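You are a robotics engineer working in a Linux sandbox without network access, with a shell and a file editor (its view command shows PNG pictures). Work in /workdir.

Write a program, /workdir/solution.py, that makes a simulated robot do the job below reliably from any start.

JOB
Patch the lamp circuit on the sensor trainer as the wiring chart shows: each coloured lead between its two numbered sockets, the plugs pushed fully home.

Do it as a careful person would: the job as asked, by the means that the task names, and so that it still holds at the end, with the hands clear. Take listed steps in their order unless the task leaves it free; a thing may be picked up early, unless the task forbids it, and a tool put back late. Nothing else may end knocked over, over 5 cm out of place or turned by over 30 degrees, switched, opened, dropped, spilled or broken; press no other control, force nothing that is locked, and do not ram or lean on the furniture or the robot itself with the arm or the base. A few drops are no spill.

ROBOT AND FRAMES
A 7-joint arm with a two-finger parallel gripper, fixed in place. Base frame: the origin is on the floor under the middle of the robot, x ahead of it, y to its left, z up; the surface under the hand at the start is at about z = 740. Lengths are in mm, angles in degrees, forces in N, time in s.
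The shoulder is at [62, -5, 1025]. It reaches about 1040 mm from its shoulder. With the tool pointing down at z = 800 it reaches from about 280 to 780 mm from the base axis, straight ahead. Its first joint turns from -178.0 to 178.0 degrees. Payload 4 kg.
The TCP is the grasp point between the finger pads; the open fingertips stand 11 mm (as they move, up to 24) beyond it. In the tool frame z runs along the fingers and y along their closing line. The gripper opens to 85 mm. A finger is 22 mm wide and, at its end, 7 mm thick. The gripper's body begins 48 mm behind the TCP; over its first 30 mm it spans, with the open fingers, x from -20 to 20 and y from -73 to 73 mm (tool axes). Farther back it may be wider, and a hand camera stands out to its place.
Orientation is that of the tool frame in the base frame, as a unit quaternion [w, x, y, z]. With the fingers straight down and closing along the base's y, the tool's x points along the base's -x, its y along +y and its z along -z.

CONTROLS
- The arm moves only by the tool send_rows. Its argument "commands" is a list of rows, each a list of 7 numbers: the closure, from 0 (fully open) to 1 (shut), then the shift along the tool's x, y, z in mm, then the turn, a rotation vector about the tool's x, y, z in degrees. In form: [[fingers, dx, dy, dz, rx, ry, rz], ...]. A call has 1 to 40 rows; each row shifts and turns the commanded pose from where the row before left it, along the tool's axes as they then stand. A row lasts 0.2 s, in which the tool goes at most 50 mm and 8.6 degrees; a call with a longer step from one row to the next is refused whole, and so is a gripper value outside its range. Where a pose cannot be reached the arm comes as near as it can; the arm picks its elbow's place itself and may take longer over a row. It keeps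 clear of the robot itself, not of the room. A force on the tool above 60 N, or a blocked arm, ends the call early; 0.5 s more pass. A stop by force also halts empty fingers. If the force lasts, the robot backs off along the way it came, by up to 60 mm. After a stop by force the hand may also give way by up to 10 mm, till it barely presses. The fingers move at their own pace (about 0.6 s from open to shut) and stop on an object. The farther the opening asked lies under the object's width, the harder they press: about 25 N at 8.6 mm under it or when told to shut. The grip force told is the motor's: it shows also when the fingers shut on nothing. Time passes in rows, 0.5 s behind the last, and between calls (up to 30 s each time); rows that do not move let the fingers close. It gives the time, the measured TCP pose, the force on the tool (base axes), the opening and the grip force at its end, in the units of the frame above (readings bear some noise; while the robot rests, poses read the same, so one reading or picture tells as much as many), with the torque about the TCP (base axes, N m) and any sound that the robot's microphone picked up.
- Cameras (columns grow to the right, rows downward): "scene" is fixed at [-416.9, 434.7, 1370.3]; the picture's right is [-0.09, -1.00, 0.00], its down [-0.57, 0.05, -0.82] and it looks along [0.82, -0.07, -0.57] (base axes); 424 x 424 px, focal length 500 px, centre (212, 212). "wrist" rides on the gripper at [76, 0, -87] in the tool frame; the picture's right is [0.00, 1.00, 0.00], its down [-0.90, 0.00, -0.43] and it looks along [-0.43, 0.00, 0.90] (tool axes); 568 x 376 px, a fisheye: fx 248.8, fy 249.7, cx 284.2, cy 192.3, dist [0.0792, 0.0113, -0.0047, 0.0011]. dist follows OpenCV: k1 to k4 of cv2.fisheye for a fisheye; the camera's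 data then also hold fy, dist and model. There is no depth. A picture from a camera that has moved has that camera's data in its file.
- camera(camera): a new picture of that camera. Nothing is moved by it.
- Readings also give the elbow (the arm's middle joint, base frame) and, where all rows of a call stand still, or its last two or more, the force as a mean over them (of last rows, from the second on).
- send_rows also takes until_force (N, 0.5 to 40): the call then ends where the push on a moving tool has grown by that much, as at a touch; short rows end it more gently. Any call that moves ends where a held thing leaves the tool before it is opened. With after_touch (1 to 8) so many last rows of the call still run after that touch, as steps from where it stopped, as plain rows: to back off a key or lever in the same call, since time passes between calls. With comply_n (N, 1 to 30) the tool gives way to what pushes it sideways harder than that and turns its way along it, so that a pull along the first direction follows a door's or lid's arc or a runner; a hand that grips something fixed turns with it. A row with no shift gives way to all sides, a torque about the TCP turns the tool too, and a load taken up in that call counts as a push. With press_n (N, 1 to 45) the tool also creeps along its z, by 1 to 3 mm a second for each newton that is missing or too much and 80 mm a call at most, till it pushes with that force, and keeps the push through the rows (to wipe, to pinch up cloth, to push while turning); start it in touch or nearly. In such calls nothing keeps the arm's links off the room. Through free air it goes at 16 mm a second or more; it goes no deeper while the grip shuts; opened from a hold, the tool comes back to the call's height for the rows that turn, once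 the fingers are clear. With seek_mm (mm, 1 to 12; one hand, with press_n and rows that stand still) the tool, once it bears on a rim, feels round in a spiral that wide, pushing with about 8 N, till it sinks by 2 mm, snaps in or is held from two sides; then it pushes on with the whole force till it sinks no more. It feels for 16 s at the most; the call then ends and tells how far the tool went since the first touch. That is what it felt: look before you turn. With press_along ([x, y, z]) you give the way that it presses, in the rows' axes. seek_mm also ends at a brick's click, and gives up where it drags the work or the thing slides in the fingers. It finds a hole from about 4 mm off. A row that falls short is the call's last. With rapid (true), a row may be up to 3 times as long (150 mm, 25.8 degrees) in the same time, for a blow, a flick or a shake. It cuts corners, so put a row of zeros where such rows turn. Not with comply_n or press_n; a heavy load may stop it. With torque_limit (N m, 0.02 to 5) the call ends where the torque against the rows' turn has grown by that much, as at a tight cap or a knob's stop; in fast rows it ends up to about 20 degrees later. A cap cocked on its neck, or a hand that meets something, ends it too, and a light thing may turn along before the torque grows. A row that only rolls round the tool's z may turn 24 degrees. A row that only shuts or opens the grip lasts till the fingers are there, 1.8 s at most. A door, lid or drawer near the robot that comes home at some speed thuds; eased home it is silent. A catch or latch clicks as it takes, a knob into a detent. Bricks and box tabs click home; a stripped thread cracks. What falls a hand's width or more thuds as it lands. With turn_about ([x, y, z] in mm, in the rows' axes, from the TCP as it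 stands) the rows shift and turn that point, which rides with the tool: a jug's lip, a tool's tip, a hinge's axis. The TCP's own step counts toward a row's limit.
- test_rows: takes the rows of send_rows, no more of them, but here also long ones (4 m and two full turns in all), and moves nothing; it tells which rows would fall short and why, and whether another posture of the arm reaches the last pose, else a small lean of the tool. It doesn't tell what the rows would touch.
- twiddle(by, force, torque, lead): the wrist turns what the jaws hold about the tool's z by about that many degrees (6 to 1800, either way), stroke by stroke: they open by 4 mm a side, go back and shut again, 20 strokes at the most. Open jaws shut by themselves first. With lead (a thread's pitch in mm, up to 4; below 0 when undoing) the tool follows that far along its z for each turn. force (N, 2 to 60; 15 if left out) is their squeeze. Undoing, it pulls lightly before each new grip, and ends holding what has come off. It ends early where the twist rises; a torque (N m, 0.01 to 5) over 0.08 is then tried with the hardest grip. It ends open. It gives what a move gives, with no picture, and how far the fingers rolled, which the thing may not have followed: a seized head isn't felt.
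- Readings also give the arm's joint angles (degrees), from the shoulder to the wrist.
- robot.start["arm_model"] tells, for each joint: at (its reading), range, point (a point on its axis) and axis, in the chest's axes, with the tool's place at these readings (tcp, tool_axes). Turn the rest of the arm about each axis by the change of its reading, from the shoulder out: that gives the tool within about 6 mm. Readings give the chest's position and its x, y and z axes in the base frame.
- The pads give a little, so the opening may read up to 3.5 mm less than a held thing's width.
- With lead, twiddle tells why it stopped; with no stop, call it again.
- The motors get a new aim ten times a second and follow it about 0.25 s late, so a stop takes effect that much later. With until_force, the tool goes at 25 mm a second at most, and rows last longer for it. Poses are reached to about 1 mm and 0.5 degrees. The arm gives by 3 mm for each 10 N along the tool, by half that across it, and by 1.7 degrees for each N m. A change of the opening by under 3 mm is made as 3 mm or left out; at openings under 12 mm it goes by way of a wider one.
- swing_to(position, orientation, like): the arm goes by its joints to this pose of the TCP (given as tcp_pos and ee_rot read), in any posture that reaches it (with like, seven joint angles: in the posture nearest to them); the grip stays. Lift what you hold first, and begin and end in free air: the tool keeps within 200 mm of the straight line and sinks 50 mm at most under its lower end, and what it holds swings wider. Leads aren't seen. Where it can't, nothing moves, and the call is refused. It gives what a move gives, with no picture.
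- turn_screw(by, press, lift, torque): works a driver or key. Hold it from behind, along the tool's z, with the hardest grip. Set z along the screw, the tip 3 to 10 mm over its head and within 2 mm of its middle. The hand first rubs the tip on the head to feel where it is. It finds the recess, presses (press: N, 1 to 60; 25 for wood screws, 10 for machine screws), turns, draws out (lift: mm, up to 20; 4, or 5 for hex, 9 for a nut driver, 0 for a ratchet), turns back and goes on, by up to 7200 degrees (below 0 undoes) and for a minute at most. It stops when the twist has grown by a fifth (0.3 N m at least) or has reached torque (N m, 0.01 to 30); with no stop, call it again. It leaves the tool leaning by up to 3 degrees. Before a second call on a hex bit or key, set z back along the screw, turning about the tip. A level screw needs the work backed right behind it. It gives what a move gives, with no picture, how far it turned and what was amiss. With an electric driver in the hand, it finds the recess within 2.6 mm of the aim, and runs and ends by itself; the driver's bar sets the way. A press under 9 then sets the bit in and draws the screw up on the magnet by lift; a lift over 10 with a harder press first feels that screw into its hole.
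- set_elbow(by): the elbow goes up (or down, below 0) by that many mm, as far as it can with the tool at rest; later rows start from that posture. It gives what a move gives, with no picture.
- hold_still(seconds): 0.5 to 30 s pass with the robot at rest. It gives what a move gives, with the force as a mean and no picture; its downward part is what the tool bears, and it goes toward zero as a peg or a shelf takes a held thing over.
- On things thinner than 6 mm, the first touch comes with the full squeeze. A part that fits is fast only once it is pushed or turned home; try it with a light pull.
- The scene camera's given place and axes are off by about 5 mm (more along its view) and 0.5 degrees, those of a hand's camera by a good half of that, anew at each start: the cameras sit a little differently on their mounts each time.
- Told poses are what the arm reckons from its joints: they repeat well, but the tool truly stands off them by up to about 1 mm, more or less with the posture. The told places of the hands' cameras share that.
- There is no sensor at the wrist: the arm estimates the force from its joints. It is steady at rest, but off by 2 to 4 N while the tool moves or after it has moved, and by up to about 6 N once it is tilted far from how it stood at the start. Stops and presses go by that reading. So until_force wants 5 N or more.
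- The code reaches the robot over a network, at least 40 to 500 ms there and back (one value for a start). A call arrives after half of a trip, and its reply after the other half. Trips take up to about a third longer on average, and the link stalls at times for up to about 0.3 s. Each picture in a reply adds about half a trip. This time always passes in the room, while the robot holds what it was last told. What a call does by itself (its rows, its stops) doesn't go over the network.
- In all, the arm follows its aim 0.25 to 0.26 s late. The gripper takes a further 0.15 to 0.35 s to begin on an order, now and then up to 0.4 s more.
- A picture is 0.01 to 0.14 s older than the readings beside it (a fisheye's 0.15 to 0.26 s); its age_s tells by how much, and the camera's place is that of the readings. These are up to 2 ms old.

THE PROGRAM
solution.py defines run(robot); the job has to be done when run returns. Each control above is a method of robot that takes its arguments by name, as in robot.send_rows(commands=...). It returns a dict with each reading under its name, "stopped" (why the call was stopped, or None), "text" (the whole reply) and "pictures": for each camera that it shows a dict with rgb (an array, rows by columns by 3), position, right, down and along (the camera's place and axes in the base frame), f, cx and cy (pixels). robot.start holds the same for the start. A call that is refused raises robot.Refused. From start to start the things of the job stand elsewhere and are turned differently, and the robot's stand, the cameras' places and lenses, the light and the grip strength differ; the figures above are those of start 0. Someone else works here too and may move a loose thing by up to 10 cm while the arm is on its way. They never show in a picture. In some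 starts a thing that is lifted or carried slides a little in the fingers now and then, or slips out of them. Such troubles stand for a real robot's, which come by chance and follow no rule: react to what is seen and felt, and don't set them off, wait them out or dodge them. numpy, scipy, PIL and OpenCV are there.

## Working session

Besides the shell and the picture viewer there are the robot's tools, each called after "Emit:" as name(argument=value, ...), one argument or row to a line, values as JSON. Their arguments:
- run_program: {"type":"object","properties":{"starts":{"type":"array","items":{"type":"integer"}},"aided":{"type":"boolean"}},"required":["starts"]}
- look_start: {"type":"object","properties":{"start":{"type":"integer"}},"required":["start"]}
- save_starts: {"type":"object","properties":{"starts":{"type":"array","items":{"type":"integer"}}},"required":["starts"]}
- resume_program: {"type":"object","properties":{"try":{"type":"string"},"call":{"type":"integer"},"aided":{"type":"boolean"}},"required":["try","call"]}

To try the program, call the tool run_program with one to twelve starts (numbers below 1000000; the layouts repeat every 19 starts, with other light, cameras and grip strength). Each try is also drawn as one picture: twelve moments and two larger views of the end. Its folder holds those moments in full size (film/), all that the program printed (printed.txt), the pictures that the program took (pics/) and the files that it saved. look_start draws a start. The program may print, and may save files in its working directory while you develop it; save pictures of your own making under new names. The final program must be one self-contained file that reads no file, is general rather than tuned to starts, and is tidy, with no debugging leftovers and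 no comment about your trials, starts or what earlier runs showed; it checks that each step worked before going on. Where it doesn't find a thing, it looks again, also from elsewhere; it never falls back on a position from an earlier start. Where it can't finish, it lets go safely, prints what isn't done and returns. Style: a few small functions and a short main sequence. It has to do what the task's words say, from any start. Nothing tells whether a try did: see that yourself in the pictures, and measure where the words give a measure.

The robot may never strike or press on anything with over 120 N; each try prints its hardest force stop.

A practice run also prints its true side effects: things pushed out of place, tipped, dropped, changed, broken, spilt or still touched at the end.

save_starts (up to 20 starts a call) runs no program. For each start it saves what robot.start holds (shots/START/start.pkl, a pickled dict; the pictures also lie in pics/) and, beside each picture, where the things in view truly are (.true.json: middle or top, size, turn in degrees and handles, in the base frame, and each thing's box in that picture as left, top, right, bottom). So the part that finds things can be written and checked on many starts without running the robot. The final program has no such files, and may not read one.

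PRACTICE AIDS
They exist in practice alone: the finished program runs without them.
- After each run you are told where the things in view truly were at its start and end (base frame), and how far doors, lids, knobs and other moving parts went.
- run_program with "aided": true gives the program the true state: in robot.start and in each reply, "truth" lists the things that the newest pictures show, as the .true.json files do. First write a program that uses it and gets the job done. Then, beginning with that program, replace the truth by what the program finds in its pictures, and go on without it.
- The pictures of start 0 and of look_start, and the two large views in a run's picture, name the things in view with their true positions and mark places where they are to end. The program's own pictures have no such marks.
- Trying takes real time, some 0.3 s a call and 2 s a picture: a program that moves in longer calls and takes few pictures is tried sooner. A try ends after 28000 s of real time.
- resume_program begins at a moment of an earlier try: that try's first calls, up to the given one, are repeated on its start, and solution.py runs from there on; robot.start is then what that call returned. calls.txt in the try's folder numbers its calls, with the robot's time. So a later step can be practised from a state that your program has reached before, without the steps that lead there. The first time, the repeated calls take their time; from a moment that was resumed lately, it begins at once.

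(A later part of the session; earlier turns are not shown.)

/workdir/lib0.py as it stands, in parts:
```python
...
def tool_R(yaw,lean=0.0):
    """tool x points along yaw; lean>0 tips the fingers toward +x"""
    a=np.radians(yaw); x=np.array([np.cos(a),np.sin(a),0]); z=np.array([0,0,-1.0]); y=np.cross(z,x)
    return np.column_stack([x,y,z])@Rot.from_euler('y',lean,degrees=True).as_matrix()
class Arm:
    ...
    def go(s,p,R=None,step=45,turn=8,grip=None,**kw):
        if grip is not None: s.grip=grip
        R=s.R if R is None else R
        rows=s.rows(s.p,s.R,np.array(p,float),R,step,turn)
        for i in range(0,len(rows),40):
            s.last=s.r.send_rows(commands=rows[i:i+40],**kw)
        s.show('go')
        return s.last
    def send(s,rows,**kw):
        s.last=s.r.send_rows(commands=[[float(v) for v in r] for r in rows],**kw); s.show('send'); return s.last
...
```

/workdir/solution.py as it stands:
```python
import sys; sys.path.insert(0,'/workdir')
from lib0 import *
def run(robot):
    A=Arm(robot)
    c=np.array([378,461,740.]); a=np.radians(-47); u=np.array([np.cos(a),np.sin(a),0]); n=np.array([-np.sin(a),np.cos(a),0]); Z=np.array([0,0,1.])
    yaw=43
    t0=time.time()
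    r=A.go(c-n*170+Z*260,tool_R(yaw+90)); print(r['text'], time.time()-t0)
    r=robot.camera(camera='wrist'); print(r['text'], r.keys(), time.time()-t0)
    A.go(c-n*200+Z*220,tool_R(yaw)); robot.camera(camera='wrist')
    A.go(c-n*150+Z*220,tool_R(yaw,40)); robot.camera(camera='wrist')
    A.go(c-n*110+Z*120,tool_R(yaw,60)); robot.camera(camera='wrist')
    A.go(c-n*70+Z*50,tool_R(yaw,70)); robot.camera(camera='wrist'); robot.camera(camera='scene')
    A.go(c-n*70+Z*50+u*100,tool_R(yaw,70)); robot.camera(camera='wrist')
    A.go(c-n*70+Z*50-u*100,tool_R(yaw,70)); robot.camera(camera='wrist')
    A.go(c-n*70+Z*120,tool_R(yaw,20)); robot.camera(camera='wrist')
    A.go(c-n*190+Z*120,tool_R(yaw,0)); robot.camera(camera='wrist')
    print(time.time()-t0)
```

Emit:
run_program(
  starts=[0],
  aided=true,
)

```text
start 0: the program ran to its end; ended at 26 s after 19 calls; force stops 0; side effects: none; picture: runs/002_start0/film.png
truly, at the start (base frame, mm): red patch lead middle [274.0, 185.0, 744.0]; red plug middle [314.0, 272.0, 745.0], turned -40.0 degrees; red plug middle [350.0, 234.0, 745.0], turned -39.0 degrees; purple patch lead middle [89.0, 414.0, 743.0]; purple plug middle [100.0, 508.0, 745.0], turned -24.0 degrees; purple plug middle [154.0, 483.0, 745.0], turned -25.0 degrees; green patch lead middle [332.0, 136.0, 743.0]; green plug middle [397.0, 203.0, 745.0], turned -62.0 degrees; green plug middle [425.0, 150.0, 745.0], turned -62.0 degrees; black patch lead middle [144.0, 288.0, 742.0]; black plug middle [204.0, 360.0, 745.0], turned -58.0 degrees; black plug middle [235.0, 309.0, 746.0], turned -58.0 degrees; blue patch lead middle [263.0, 307.0, 743.0]; blue plug middle [309.0, 373.0, 745.0], turned -34.0 degrees; blue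 plug middle [359.0, 340.0, 745.0], turned -34.0 degrees; sensor trainer middle [378.0, 461.0, 779.0], turned -47.0 degrees
truly, at the end (base frame, mm): red patch lead middle [274.0, 185.0, 744.0]; red plug middle [314.0, 272.0, 745.0], turned -40.0 degrees; red plug middle [350.0, 234.0, 745.0], turned -39.0 degrees; purple patch lead middle [89.0, 414.0, 743.0]; purple plug middle [100.0, 508.0, 745.0], turned -24.0 degrees; purple plug middle [154.0, 483.0, 745.0], turned -25.0 degrees; green patch lead middle [332.0, 136.0, 743.0]; green plug middle [397.0, 203.0, 745.0], turned -62.0 degrees; green plug middle [425.0, 150.0, 745.0], turned -62.0 degrees; black patch lead middle [144.0, 288.0, 742.0]; black plug middle [204.0, 360.0, 745.0], turned -58.0 degrees; black plug middle [235.0, 309.0, 746.0], turned -58.0 degrees; blue patch lead middle [263.0, 307.0, 743.0]; blue plug middle [309.0, 373.0, 745.0], turned -34.0 degrees; blue plug middle [359.0, 340.0, 745.0], turned -34.0 degrees; sensor trainer middle [378.0, 461.0, 779.0], turned -47.0 degrees
go 1.9 [253.1, 345.2, 999.4] [0.001, 0.401, 0.916, 0.0] F [-0.2, 0.5, 0.1] gap 85.2 0.0 J [69.5, 14.5, 11.3, 98.8, -3.0, 67.0, 75.3] None []
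time: 1.9
tcp_pos: [253.1, 345.2, 999.4]
ee_rot: [0.001, 0.401, 0.916, 0.0]
contact_force: [-0.2, 0.5, 0.1]
moment: [-0.27, -0.07, 0.11]
finger_gap: 85.2
gripper_force: 0.0
joint angles: [69.5, 14.5, 11.3, 98.8, -3.0, 67.0, 75.3]
elbow: [102.3, 97.9, 1431.9]
joints allow a turn about the tool's z of: [220.0, -110.0]
chest position: [-0.2, 0.1, 1024.7]
chest axes: [[1.0, 0.0, 0.0], [0.0, 1.0, 0.0], [0.0, 0.0, 1.0]] 1.0645689964294434
taken dict_keys(['stopped', 'text', 'taken', 'truth', 'pictures']) 17.930543422698975
go 5.4 [232.0, 325.0, 959.7] [-0.002, 0.93, 0.367, -0.002] F [0.5, 0.2, -1.4] gap 85.2 0.0 J [81.9, 14.0, 25.0, 108.5, -7.2, 58.9, -10.8] None []
go 8.7 [268.7, 358.0, 960.4] [-0.123, 0.874, 0.346, 0.318] F [0.2, 0.9, 2.6] gap 85.2 0.0 J [112.4, 5.0, 41.8, 137.5, 79.2, 15.1, -102.6] None []
go 15.1 [281.9, 372.6, 913.5] [-0.152, 0.846, 0.334, 0.388] F [-1.5, 0.9, 2.2] gap 85.2 0.1 J [27.3, 44.1, -73.6, 144.6, 114.8, 75.9, -137.3] None []
go 17.2 [283.0, 373.3, 911.1] [-0.153, 0.843, 0.335, 0.393] F [-0.4, 0.9, 1.8] gap 85.2 0.1 J [26.2, 57.5, -85.3, 145.1, 113.5, 93.0, -132.0] None []
go 19.0 [285.2, 374.1, 909.4] [-0.153, 0.843, 0.335, 0.393] F [-0.5, 0.7, 2.4] gap 85.2 0.1 J [26.0, 59.1, -86.0, 145.0, 114.1, 94.6, -131.2] None []
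go 21.3 [259.4, 486.9, 791.0] [-0.21, 0.762, 0.294, 0.537] F [-0.8, 0.8, 2.7] gap 85.2 0.1 J [56.5, 83.9, -47.3, 130.2, 147.8, 117.9, -153.1] None []
go 24.1 [327.2, 414.1, 860.0] [-0.063, 0.916, 0.363, 0.158] F [-0.1, 0.3, 0.0] gap 85.2 0.0 J [16.7, 54.5, -75.6, 111.9, 81.1, 62.3, -83.6] None []
go 25.9 [239.1, 330.9, 860.5] [-0.001, 0.929, 0.369, 0.004] F [0.3, 1.2, 1.3] gap 85.2 0.0 J [14.8, 54.7, -81.6, 114.0, 59.8, 69.9, -77.4] None []
112.26954817771912
```

```bash
cd /workdir; ls runs/002_start0 runs/002_start0/*/; cat runs/002_start0/calls.txt | cut -c1-200; cat > mont.py <<'EOF'
import sys,cv2,numpy as np,glob
def mont(files,out,cols=3,scale=1.0,label=True):
    ims=[]
    for f in files:
        a=cv2.imread(f) if isinstance(f,str) else f
        if scale!=1: a=cv2.resize(a,None,fx=scale,fy=scale,interpolation=cv2.INTER_CUBIC if scale>1 else cv2.INTER_AREA)
        if label and isinstance(f,str): cv2.putText(a,f.split('/')[-1][:-4],(3,14),0,0.5,(0,255,255),1)
        ims.append(a)
    h=max(a.shape[0] for a in ims); w=max(a.shape[1] for a in ims)
    rows=(len(ims)+cols-1)//cols
    o=np.zeros((rows*h,cols*w,3),np.uint8)
    for i,a in enumerate(ims): o[i//cols*h:i//cols*h+a.shape[0],i%cols*w:i%cols*w+a.shape[1]]=a
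    cv2.imwrite(out,o)
if __name__=='__main__':
    mont(sys.argv[4:],sys.argv[1],int(sys.argv[2]),float(sys.argv[3]))
EOF
python3 mont.py v/m.png 3 1 $(ls runs/002_start0/pics/*wrist.png | tail -9)
```

```text
runs/002_start0:
calls.txt
film
film.png
pics
printed.txt
solution.py

runs/002_start0/film/:
00_0s.png
01_0s.png
02_5s.png
03_5s.png
04_15s.png
05_15s.png
06_18s.png
07_18s.png
08_24s.png
09_24s.png
10_26s.png
11_26s.png

runs/002_start0/pics/:
000_scene.json
000_scene.png
000_wrist.json
000_wrist.png
002_wrist.json
002_wrist.png
005_wrist.json
005_wrist.png
007_wrist.json
007_wrist.png
010_wrist.json
010_wrist.png
012_wrist.json
012_wrist.png
013_scene.json
013_scene.png
015_wrist.json
015_wrist.png
017_wrist.json
017_wrist.png
020_wrist.json
020_wrist.png
022_wrist.json
022_wrist.png
1 1.9 s send_rows
2 2.1 s camera
3 5.4 s send_rows
4 5.7 s camera
5 8.7 s send_rows
6 9.0 s camera
7 15.1 s send_rows
8 15.4 s camera
9 17.2 s send_rows
10 17.5 s camera
11 17.9 s camera
12 19.0 s send_rows
13 19.3 s camera
14 21.3 s send_rows
15 21.6 s camera
16 24.1 s send_rows
17 24.4 s camera
18 25.9 s send_rows
19 26.2 s camera
```

View /workdir/v/m.png

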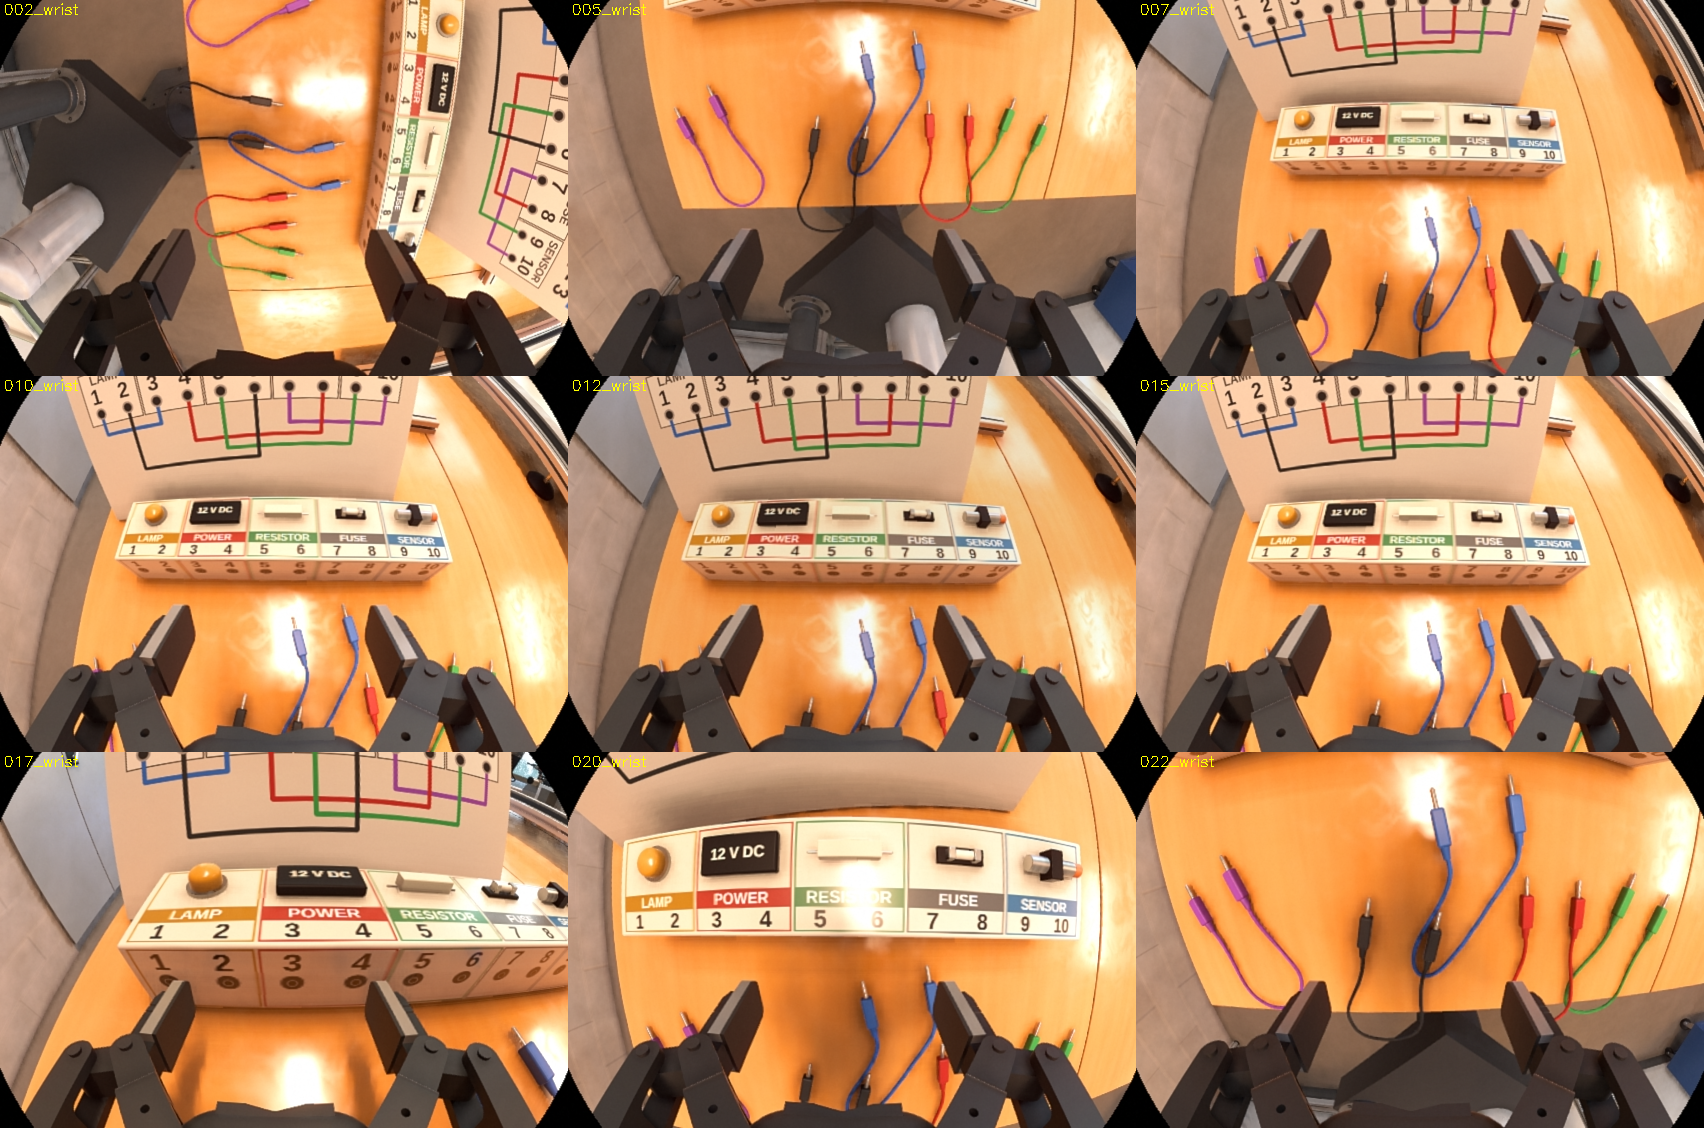

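```bash
cd /workdir; ls -la --time-style=full-iso shots/0/start.pkl shots/18/start.pkl v/*.png solution.py runs/002_start0/ ; cat runs/002_start0/pics/017_wrist.json;  cat runs/002_start0/pics/022_wrist.json; python3 -c "
import cv2
a=cv2.imread('runs/002_start0/pics/017_wrist.png')[100:290,100:568]
b=cv2.imread('runs/002_start0/pics/022_wrist.png')[20:230,100:568]
import numpy as np
cv2.imwrite('v/z.png',cv2.resize(np.vstack([a,b]),None,fx=3.2,fy=3.2,interpolation=cv2.INTER_CUBIC))"
```

```text
-rw-r--r-- 1 agent agent 1182823 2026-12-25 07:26:25.953005720 +0000 shots/0/start.pkl
-rw-r--r-- 1 agent agent 1182817 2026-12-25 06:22:26.593423673 +0000 shots/18/start.pkl
-rw-r--r-- 1 agent agent    1034 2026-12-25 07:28:57.702107811 +0000 solution.py
-rw-r--r-- 1 agent agent 2749051 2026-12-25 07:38:13.490082851 +0000 v/m.png
-rw-r--r-- 1 agent agent 3711482 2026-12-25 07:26:43.362113844 +0000 v/scene0.png
-rw-r--r-- 1 agent agent 2214430 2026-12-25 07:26:43.466113839 +0000 v/scene1.png
-rw-r--r-- 1 agent agent 3892611 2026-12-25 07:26:43.870113821 +0000 v/wrist0.png
-rw-r--r-- 1 agent agent 2383255 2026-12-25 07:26:43.982113816 +0000 v/wrist1.png
-rw-r--r-- 1 agent agent 2291194 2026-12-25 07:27:00.090113093 +0000 v/z.png

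runs/002_start0/:
total 1096
drwxr-xr-x 4 agent agent    4096 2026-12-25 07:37:57.122083586 +0000 .
drwxr-xr-x 3 agent agent    4096 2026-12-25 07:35:56.406089007 +0000 ..
-rw-r--r-- 1 agent agent     335 1970-01-01 00:00:00.000000000 +0000 calls.txt
drwxr-xr-x 2 agent agent    4096 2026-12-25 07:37:57.110083587 +0000 film
-rw-r--r-- 1 agent agent 1092069 1970-01-01 00:00:00.000000000 +0000 film.png
drwxr-xr-x 2 agent agent    4096 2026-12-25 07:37:49.990848832 +0000 pics
-rw-r--r-- 1 agent agent    1870 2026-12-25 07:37:49.998083906 +0000 printed.txt
-rw-r--r-- 1 agent agent    1034 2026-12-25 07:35:56.414645156 +0000 solution.py
{"position": [216.8, 449.1, 891.6], "right": [0.6748, -0.7379, -0.0038], "down": [-0.5257, -0.4771, -0.7042], "along": [0.5179, 0.4772, -0.71], "f": 248.8, "cx": 284.2, "cy": 192.3, "fy": 249.7, "dist": [0.0792, 0.0113, -0.0047, 0.0011], "model": "fisheye", "age_s": 0.237}{"position": [293.8, 383.8, 946.4], "right": [0.6837, -0.7297, 0.0028], "down": [-0.6603, -0.6171, 0.428], "along": [-0.3106, -0.2945, -0.9038], "f": 248.8, "cx": 284.2, "cy": 192.3, "fy": 249.7, "dist": [0.0792, 0.0113, -0.0047, 0.0011], "model": "fisheye", "age_s": 0.242}
```

View /workdir/v/z.png

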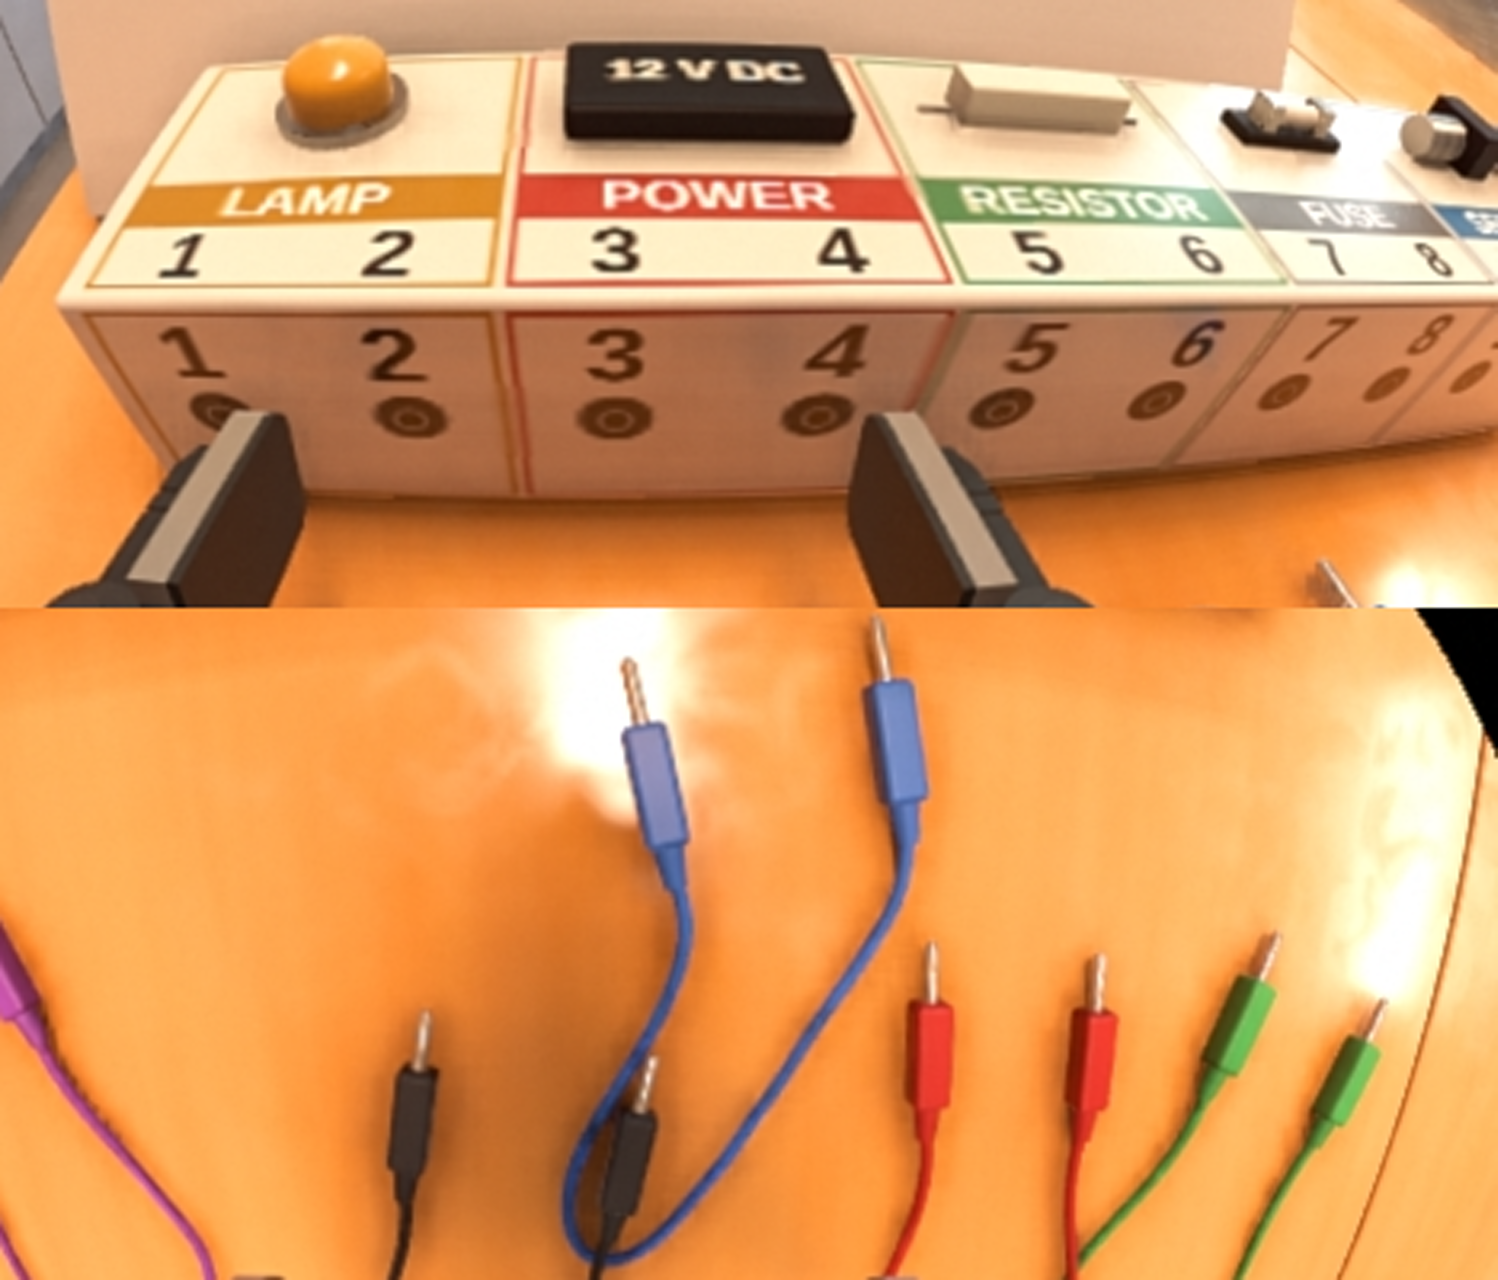

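```bash
cd /workdir; cat > cam.py <<'EOF'
import numpy as np, cv2, json
def load(base):
    d=json.load(open(base+'.json'))
    for k in ('position','right','down','along','dist'):
        if k in d: d[k]=np.array(d[k],float)
    d['rgb']=cv2.imread(base+'.png')[:,:,::-1].copy()
    return d
def project(c,P):
    P=np.asarray(P,float)-c['position']
    x,y,z=P@c['right'],P@c['down'],P@c['along']
    if 'dist' in c:
        r=np.hypot(x,y)+1e-9; t=np.arctan2(r,z); k=c['dist']; t2=t*t
        s=t*(1+t2*(k[0]+t2*(k[1]+t2*(k[2]+t2*k[3]))))/r
        return np.stack([c['cx']+c['f']*x*s,c['cy']+c['fy']*y*s],-1)
    return np.stack([c['cx']+c['f']*x/z,c['cy']+c['f']*y/z],-1)
def rays(c,uv):
    uv=np.asarray(uv,float); x=(uv[...,0]-c['cx'])/c['f']; y=(uv[...,1]-c['cy'])/c.get('fy',c['f'])
    if 'dist' in c:
        rd=np.hypot(x,y)+1e-12; t=rd.copy(); k=c['dist']
        for _ in range(12):
            t2=t*t; t=rd/(1+t2*(k[0]+t2*(k[1]+t2*(k[2]+t2*k[3]))))
        s=np.sin(t)/rd; x,y,z=x*s,y*s,np.cos(t)
    else: z=np.ones_like(x)
    d=x[...,None]*c['right']+y[...,None]*c['down']+z[...,None]*c['along']
    return d/np.linalg.norm(d,axis=-1,keepdims=True)
def rectify(c,o,ex,ey,xr,yr,s):
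    X,Y=np.meshgrid(np.arange(xr[0],xr[1],1/s),np.arange(yr[0],yr[1],1/s))
    uv=project(c,o+X[...,None]*ex+Y[...,None]*ey).astype(np.float32)
    return cv2.remap(c['rgb'],uv[...,0],uv[...,1],cv2.INTER_CUBIC)
def grid(im,xr,yr,s,d=20):
    im=im.copy()
    for x in range(int(np.ceil(xr[0]/d))*d,int(xr[1]),d):
        X=int((x-xr[0])*s); cv2.line(im,(X,0),(X,8),(0,0,255),1); cv2.putText(im,str(x),(X-8,20),0,0.35,(0,0,255),1)
    for y in range(int(np.ceil(yr[0]/10))*10,int(yr[1]),10):
        Y=int((y-yr[0])*s); cv2.line(im,(0,Y),(8,Y),(0,0,255),1); cv2.putText(im,str(y),(10,Y+4),0,0.35,(0,0,255),1)
    return im
EOF
python3 -c "
from cam import *
c0=np.array([378,461,740.]); a=np.radians(-47); u=np.array([np.cos(a),np.sin(a),0]); n=np.array([-np.sin(a),np.cos(a),0]); Z=np.array([0,0,1.])
o=[]
xr=(-210,210)
for k in ['017','020','010']:
    c=load('runs/002_start0/pics/'+k+'_wrist')
    o.append(grid(rectify(c,c0+Z*60,u,-n,xr,(-50,50),3.5),xr,(-50,50),3.5))
for k in ['017','010']:
    c=load('runs/002_start0/pics/'+k+'_wrist')
    o.append(grid(rectify(c,c0-n*40,u,-Z,xr,(-70,10),3.5),xr,(-70,10),3.5))
cv2.imwrite('v/z.png',np.vstack(o)[:,:,::-1])
"
```

```text
(no output)
```

View /workdir/v/z.png

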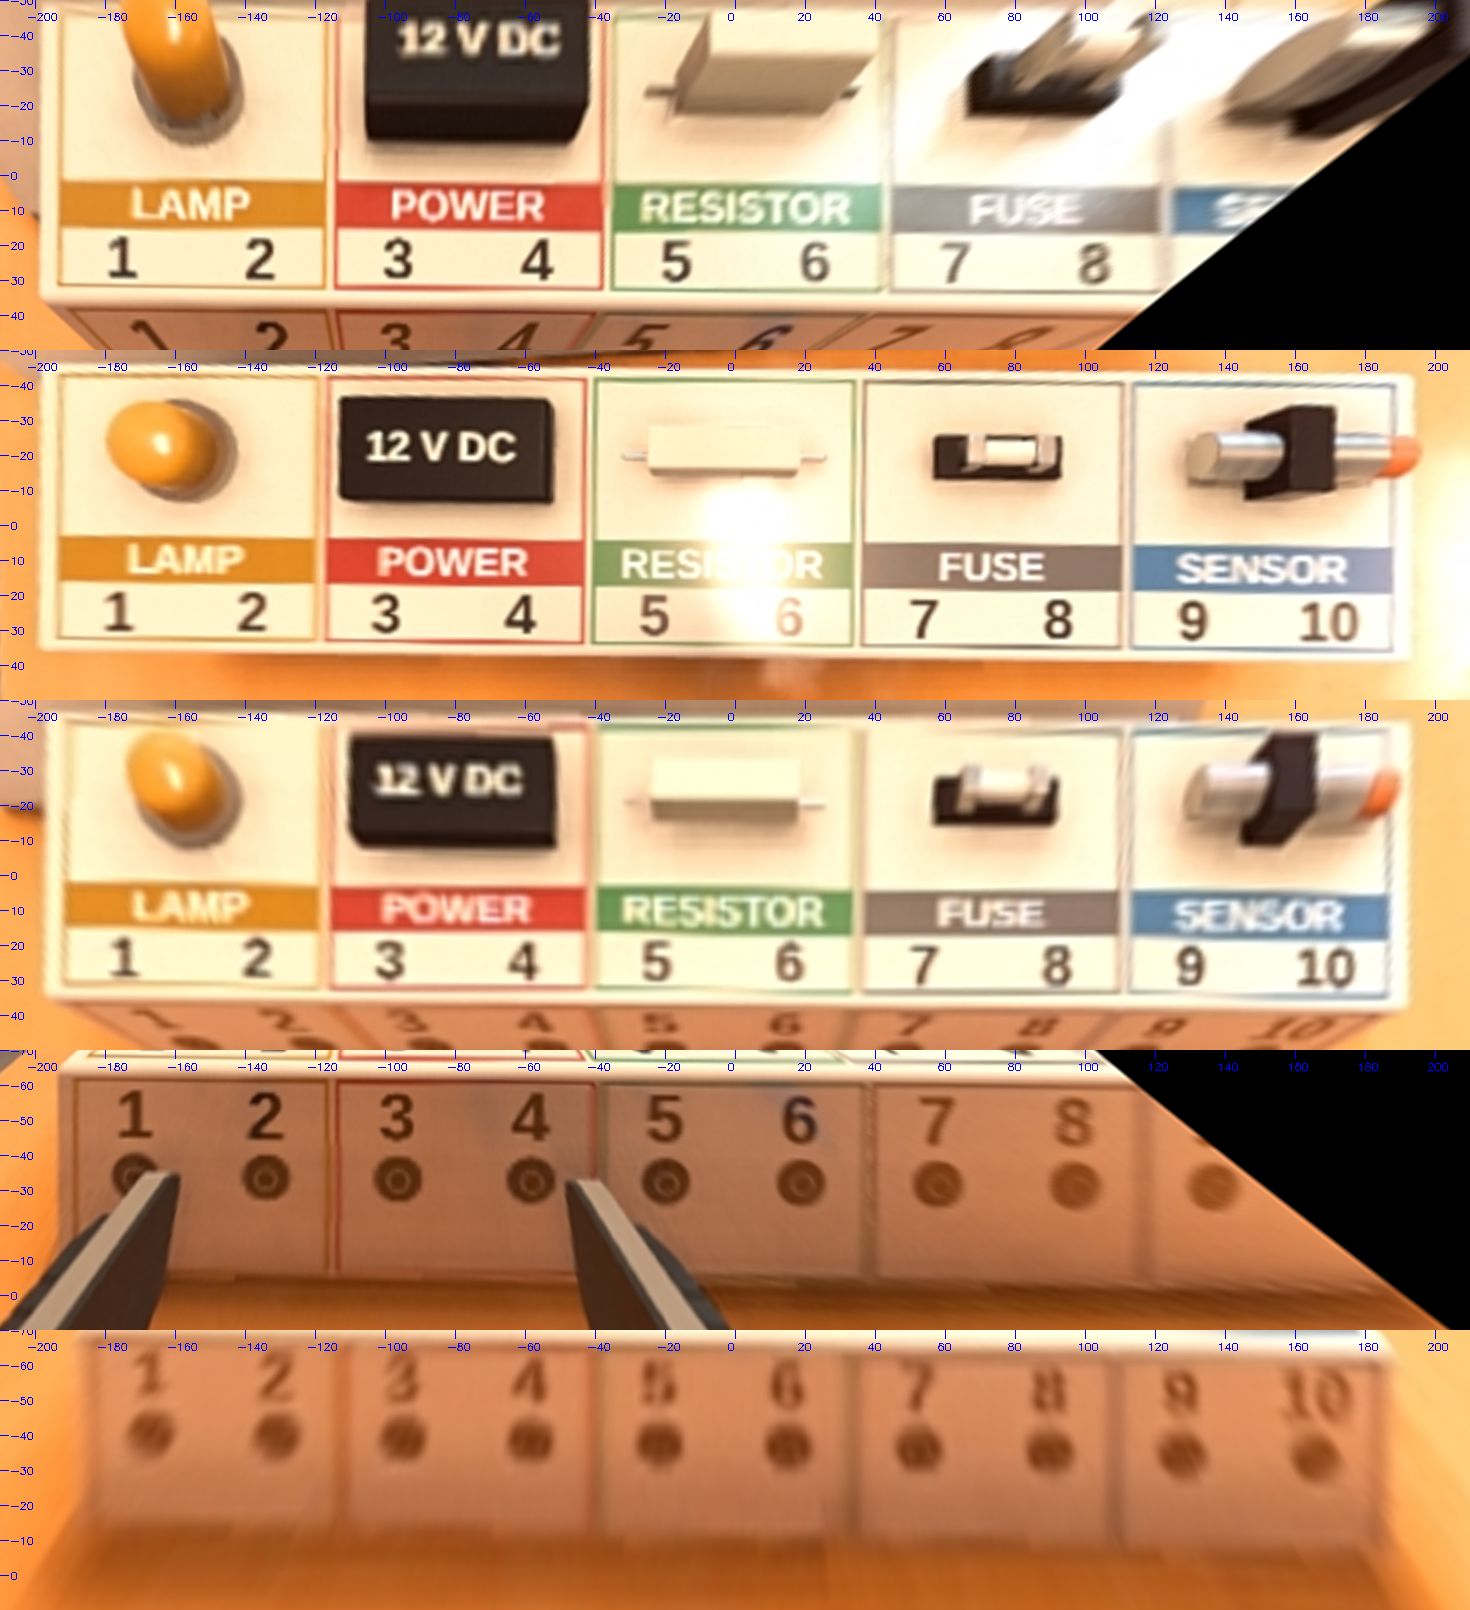

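```bash
cd /workdir; python3 -c "
from cam import *
c=load('runs/002_start0/pics/022_wrist')
o=[]
for p,y in [((309,373),56),((359,340),56),((314,272),50),((204,360),32),((235,309),32)]:
    a=np.radians(y); d=np.array([np.cos(a),np.sin(a),0]); l=np.array([np.sin(a),-np.cos(a),0])
    xr=(-50,50)
    o.append(grid(rectify(c,np.array([*p,747.]),d,l,xr,(-12,12),10),xr,(-12,12),10,5))
cv2.imwrite('v/z.png',np.vstack(o)[:,:,::-1])
"
cat > solution.py <<'EOF'
import sys; sys.path.insert(0,'/workdir')
from lib0 import *
def run(robot):
    A=Arm(robot)
    t0=time.time()
    def pic(c='wrist'):
        t=time.time(); robot.camera(camera=c); print('pic',c,round(time.time()-t,1),round(time.time()-t0))
    def still(n=2): A.send([[A.grip,0,0,0,0,0,0]]*n)
    c=np.array([378,461,740.]); a=np.radians(-47.3); u=np.array([np.cos(a),np.sin(a),0]); n=np.array([-np.sin(a),np.cos(a),0]); Z=np.array([0,0,1.])
    yaw=42.7
    A.go(A.p,tool_R(110))
    for k,(p,py,sock,du,dz) in enumerate([((309,373),56,1,0,0),((314,272),50,4,2.0,0),((397,203),28,9,0,3.0)]):
        d=np.array([np.cos(np.radians(py)),np.sin(np.radians(py)),0])
        g=np.array([*p,740.])-d*4
        A.go(g+Z*80,tool_R(py),grip=0.7); still(); pic()
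        A.go(g+Z*32,tool_R(py))
        r=A.go(g+Z*15,tool_R(py),step=2,until_force=6); print(r['text'])
        still(); z0=A.p[2]
        A.go(A.p+Z*2.0,tool_R(py)); still()
        if k==0: pic()
        A.grip=1.0; still(1); still(3); zg=A.p[2]
        if k==0: pic()
        A.go(A.p+Z*40,tool_R(py),step=15); still()
        s=c+u*(-171+38*(sock-1)+du)-n*40; s[2]=zg+24.5+dz
        A.go(s-n*60+Z*15,tool_R(yaw),step=25); A.go(s-n*50,tool_R(yaw)); still(); pic()
        r=A.go(s-n*10,tool_R(yaw),step=2,until_force=6); print(r['text']); still(); print(A.last['text'])
        r=A.send([[1,0,0,0,0,0,0]]*10,press_n=25,seek_mm=5,press_along=[1,0,0]); print(r['text']); still(); print(A.last['text'])
        pic()
        A.grip=0.72; still(1); still(2)
        A.go(A.p+Z*70,tool_R(yaw),step=20); still(); pic()
    pic('scene')
    print(time.time()-t0)
EOF
```

```text
(no output)
```

View /workdir/v/z.png

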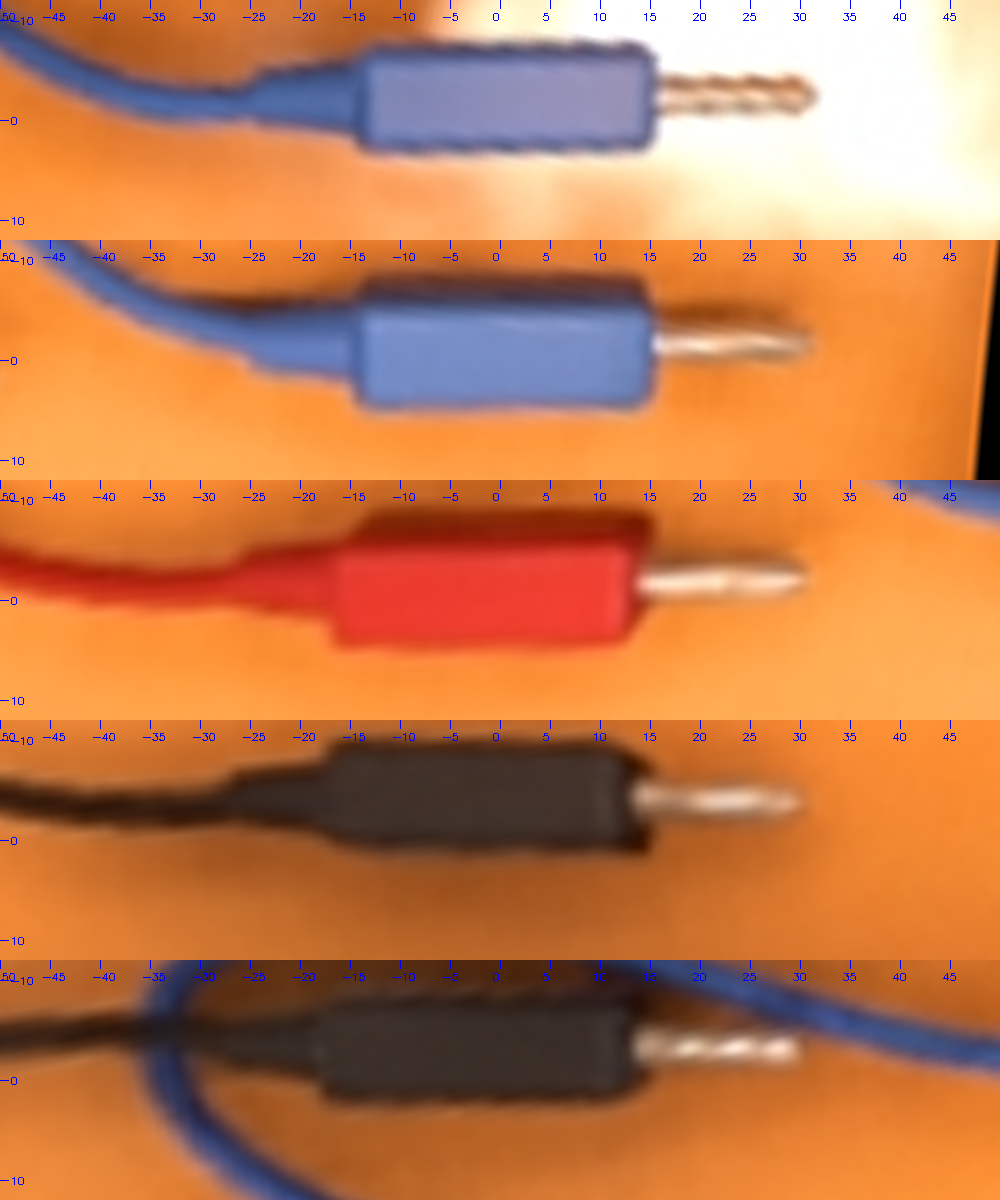

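Emit:
run_program(
  starts=[0],
)

```text
start 0: the program ran to its end; ended at 150 s after 82 calls; force stops 0; side effects: none; picture: runs/003_start0/film.png
truly, at the start (base frame, mm): red patch lead middle [274.0, 185.0, 744.0]; red plug middle [314.0, 272.0, 745.0], turned -40.0 degrees; red plug middle [350.0, 234.0, 745.0], turned -39.0 degrees; purple patch lead middle [89.0, 414.0, 743.0]; purple plug middle [100.0, 508.0, 745.0], turned -24.0 degrees; purple plug middle [154.0, 483.0, 745.0], turned -25.0 degrees; green patch lead middle [332.0, 136.0, 743.0]; green plug middle [397.0, 203.0, 745.0], turned -62.0 degrees; green plug middle [425.0, 150.0, 745.0], turned -62.0 degrees; black patch lead middle [144.0, 288.0, 742.0]; black plug middle [204.0, 360.0, 745.0], turned -58.0 degrees; black plug middle [235.0, 309.0, 746.0], turned -58.0 degrees; blue patch lead middle [263.0, 307.0, 743.0]; blue plug middle [309.0, 373.0, 745.0], turned -34.0 degrees; blue plug middle [359.0, 340.0, 745.0], turned -34.0 degrees; sensor trainer middle [378.0, 461.0, 779.0], turned -47.0 degrees
truly, at the end (base frame, mm): red patch lead middle [261.0, 372.0, 744.0]; red plug middle [315.0, 489.0, 745.0], turned -39.0 degrees; red plug middle [338.0, 262.0, 745.0], turned -139.0 degrees; purple patch lead middle [87.0, 416.0, 743.0]; purple plug middle [100.0, 508.0, 745.0], turned -25.0 degrees; purple plug middle [154.0, 484.0, 745.0], turned -27.0 degrees; green patch lead middle [345.0, 232.0, 747.0]; green plug middle [421.0, 325.0, 746.0], turned -52.0 degrees; green plug middle [430.0, 155.0, 745.0], turned -111.0 degrees; black patch lead middle [166.0, 392.0, 743.0]; black plug middle [150.0, 453.0, 745.0], turned -22.0 degrees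; black plug middle [190.0, 503.0, 746.0], turned -4.0 degrees; blue patch lead middle [221.0, 486.0, 749.0]; blue plug middle [269.0, 596.0, 772.0], turned -57.0 degrees; blue plug middle [314.0, 389.0, 745.0], turned -102.0 degrees; sensor trainer middle [402.0, 483.0, 779.0], turned -58.0 degrees
6, -0.002] F [0.0, -0.5, 0.0] gap 10.8 25.1 J [45.9, 41.3, 6.9, 98.1, -6.7, 41.3, 7.2] None []
time: 124.1
tcp_pos: [420.4, 319.0, 793.5]
ee_rot: [0.002, 0.931, 0.366, -0.002]
contact_force: [0.0, -0.5, 0.0]
mean force: [-0.29, -0.52, -0.01]
moment: [-0.07, 0.07, 0.03]
finger_gap: 10.8
gripper_force: 25.1
joint angles: [45.9, 41.3, 6.9, 98.1, -6.7, 41.3, 7.2]
elbow: [257.0, 195.9, 1341.1]
joints allow a turn about the tool's z of: [230.0, -230.0]
chest position: [-0.2, 0.1, 1024.7]
chest axes: [[1.0, 0.0, 0.0], [0.0, 1.0, 0.0], [0.0, 0.0, 1.0]]
send 141.4 [418.2, 324.0, 791.0] [0.011, 0.932, 0.363, -0.008] F [-3.4, -5.4, -2.8] gap 10.8 24.9 J [47.0, 42.2, 7.0, 96.7, -5.7, 42.8, 5.2] None []
time: 141.4
tcp_pos: [418.2, 324.0, 791.0]
ee_rot: [0.011, 0.932, 0.363, -0.008]
contact_force: [-3.4, -5.4, -2.8]
mean force: [-6.0, -3.57, 0.6]
moment: [-0.25, 0.5, 0.07]
finger_gap: 10.8
gripper_force: 24.9
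joint angles: [47.0, 42.2, 7.0, 96.7, -5.7, 42.8, 5.2]
elbow: [257.0, 203.1, 1336.1]
joints allow a turn about the tool's z of: [230.0, -220.0]
the tool went since the first touch: [-2.6, 4.5, -2.6]
chest position: [-0.3, -0.0, 1024.7]
chest axes: [[1.0, 0.0, 0.0001], [0.0, 1.0, 0.0001], [-0.0001, -0.0001, 1.0]]
send 142.6 [418.2, 324.0, 791.1] [0.011, 0.932, 0.363, -0.008] F [-3.6, -5.5, -2.7] gap 10.8 24.7 J [47.0, 42.2, 7.0, 96.7, -5.7, 42.8, 5.2] None []
time: 142.6
tcp_pos: [418.2, 324.0, 791.1]
ee_rot: [0.011, 0.932, 0.363, -0.008]
contact_force: [-3.6, -5.5, -2.7]
mean force: [-3.54, -5.42, -2.71]
moment: [-0.22, 0.49, 0.08]
finger_gap: 10.8
gripper_force: 24.7
joint angles: [47.0, 42.2, 7.0, 96.7, -5.7, 42.8, 5.2]
elbow: [257.0, 203.1, 1336.1]
joints allow a turn about the tool's z of: [230.0, -220.0]
chest position: [-0.3, -0.0, 1024.7]
chest axes: [[1.0, 0.0, 0.0001], [0.0, 1.0, 0.0001], [-0.0001, -0.0001, 1.0]]
pic wrist 1.6 243
send 145.2 [418.1, 324.1, 791.2] [0.011, 0.932, 0.363, -0.008] F [1.9, -0.8, 0.0] gap 24.0 0.2 J [47.0, 42.1, 7.0, 96.7, -5.7, 42.8, 5.1] None []
send 146.4 [418.0, 324.0, 791.1] [0.011, 0.932, 0.363, -0.008] F [1.9, -0.7, 0.0] gap 24.0 0.1 J [47.0, 42.1, 7.0, 96.7, -5.7, 42.8, 5.1] None []
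go 148.0 [420.8, 325.5, 863.9] [-0.005, 0.931, 0.366, 0.011] F [0.1, -0.2, -0.1] gap 24.0 0.1 J [46.2, 34.1, 6.7, 95.6, -5.1, 49.3, 5.5] None []
send 149.2 [421.0, 326.0, 864.3] [-0.005, 0.931, 0.366, 0.01] F [0.1, -0.4, 0.4] gap 24.0 0.0 J [46.3, 34.1, 6.7, 95.4, -5.1, 49.5, 5.5] None []
pic wrist 1.9 249
pic scene 0.8 250
250.0260627269745
```

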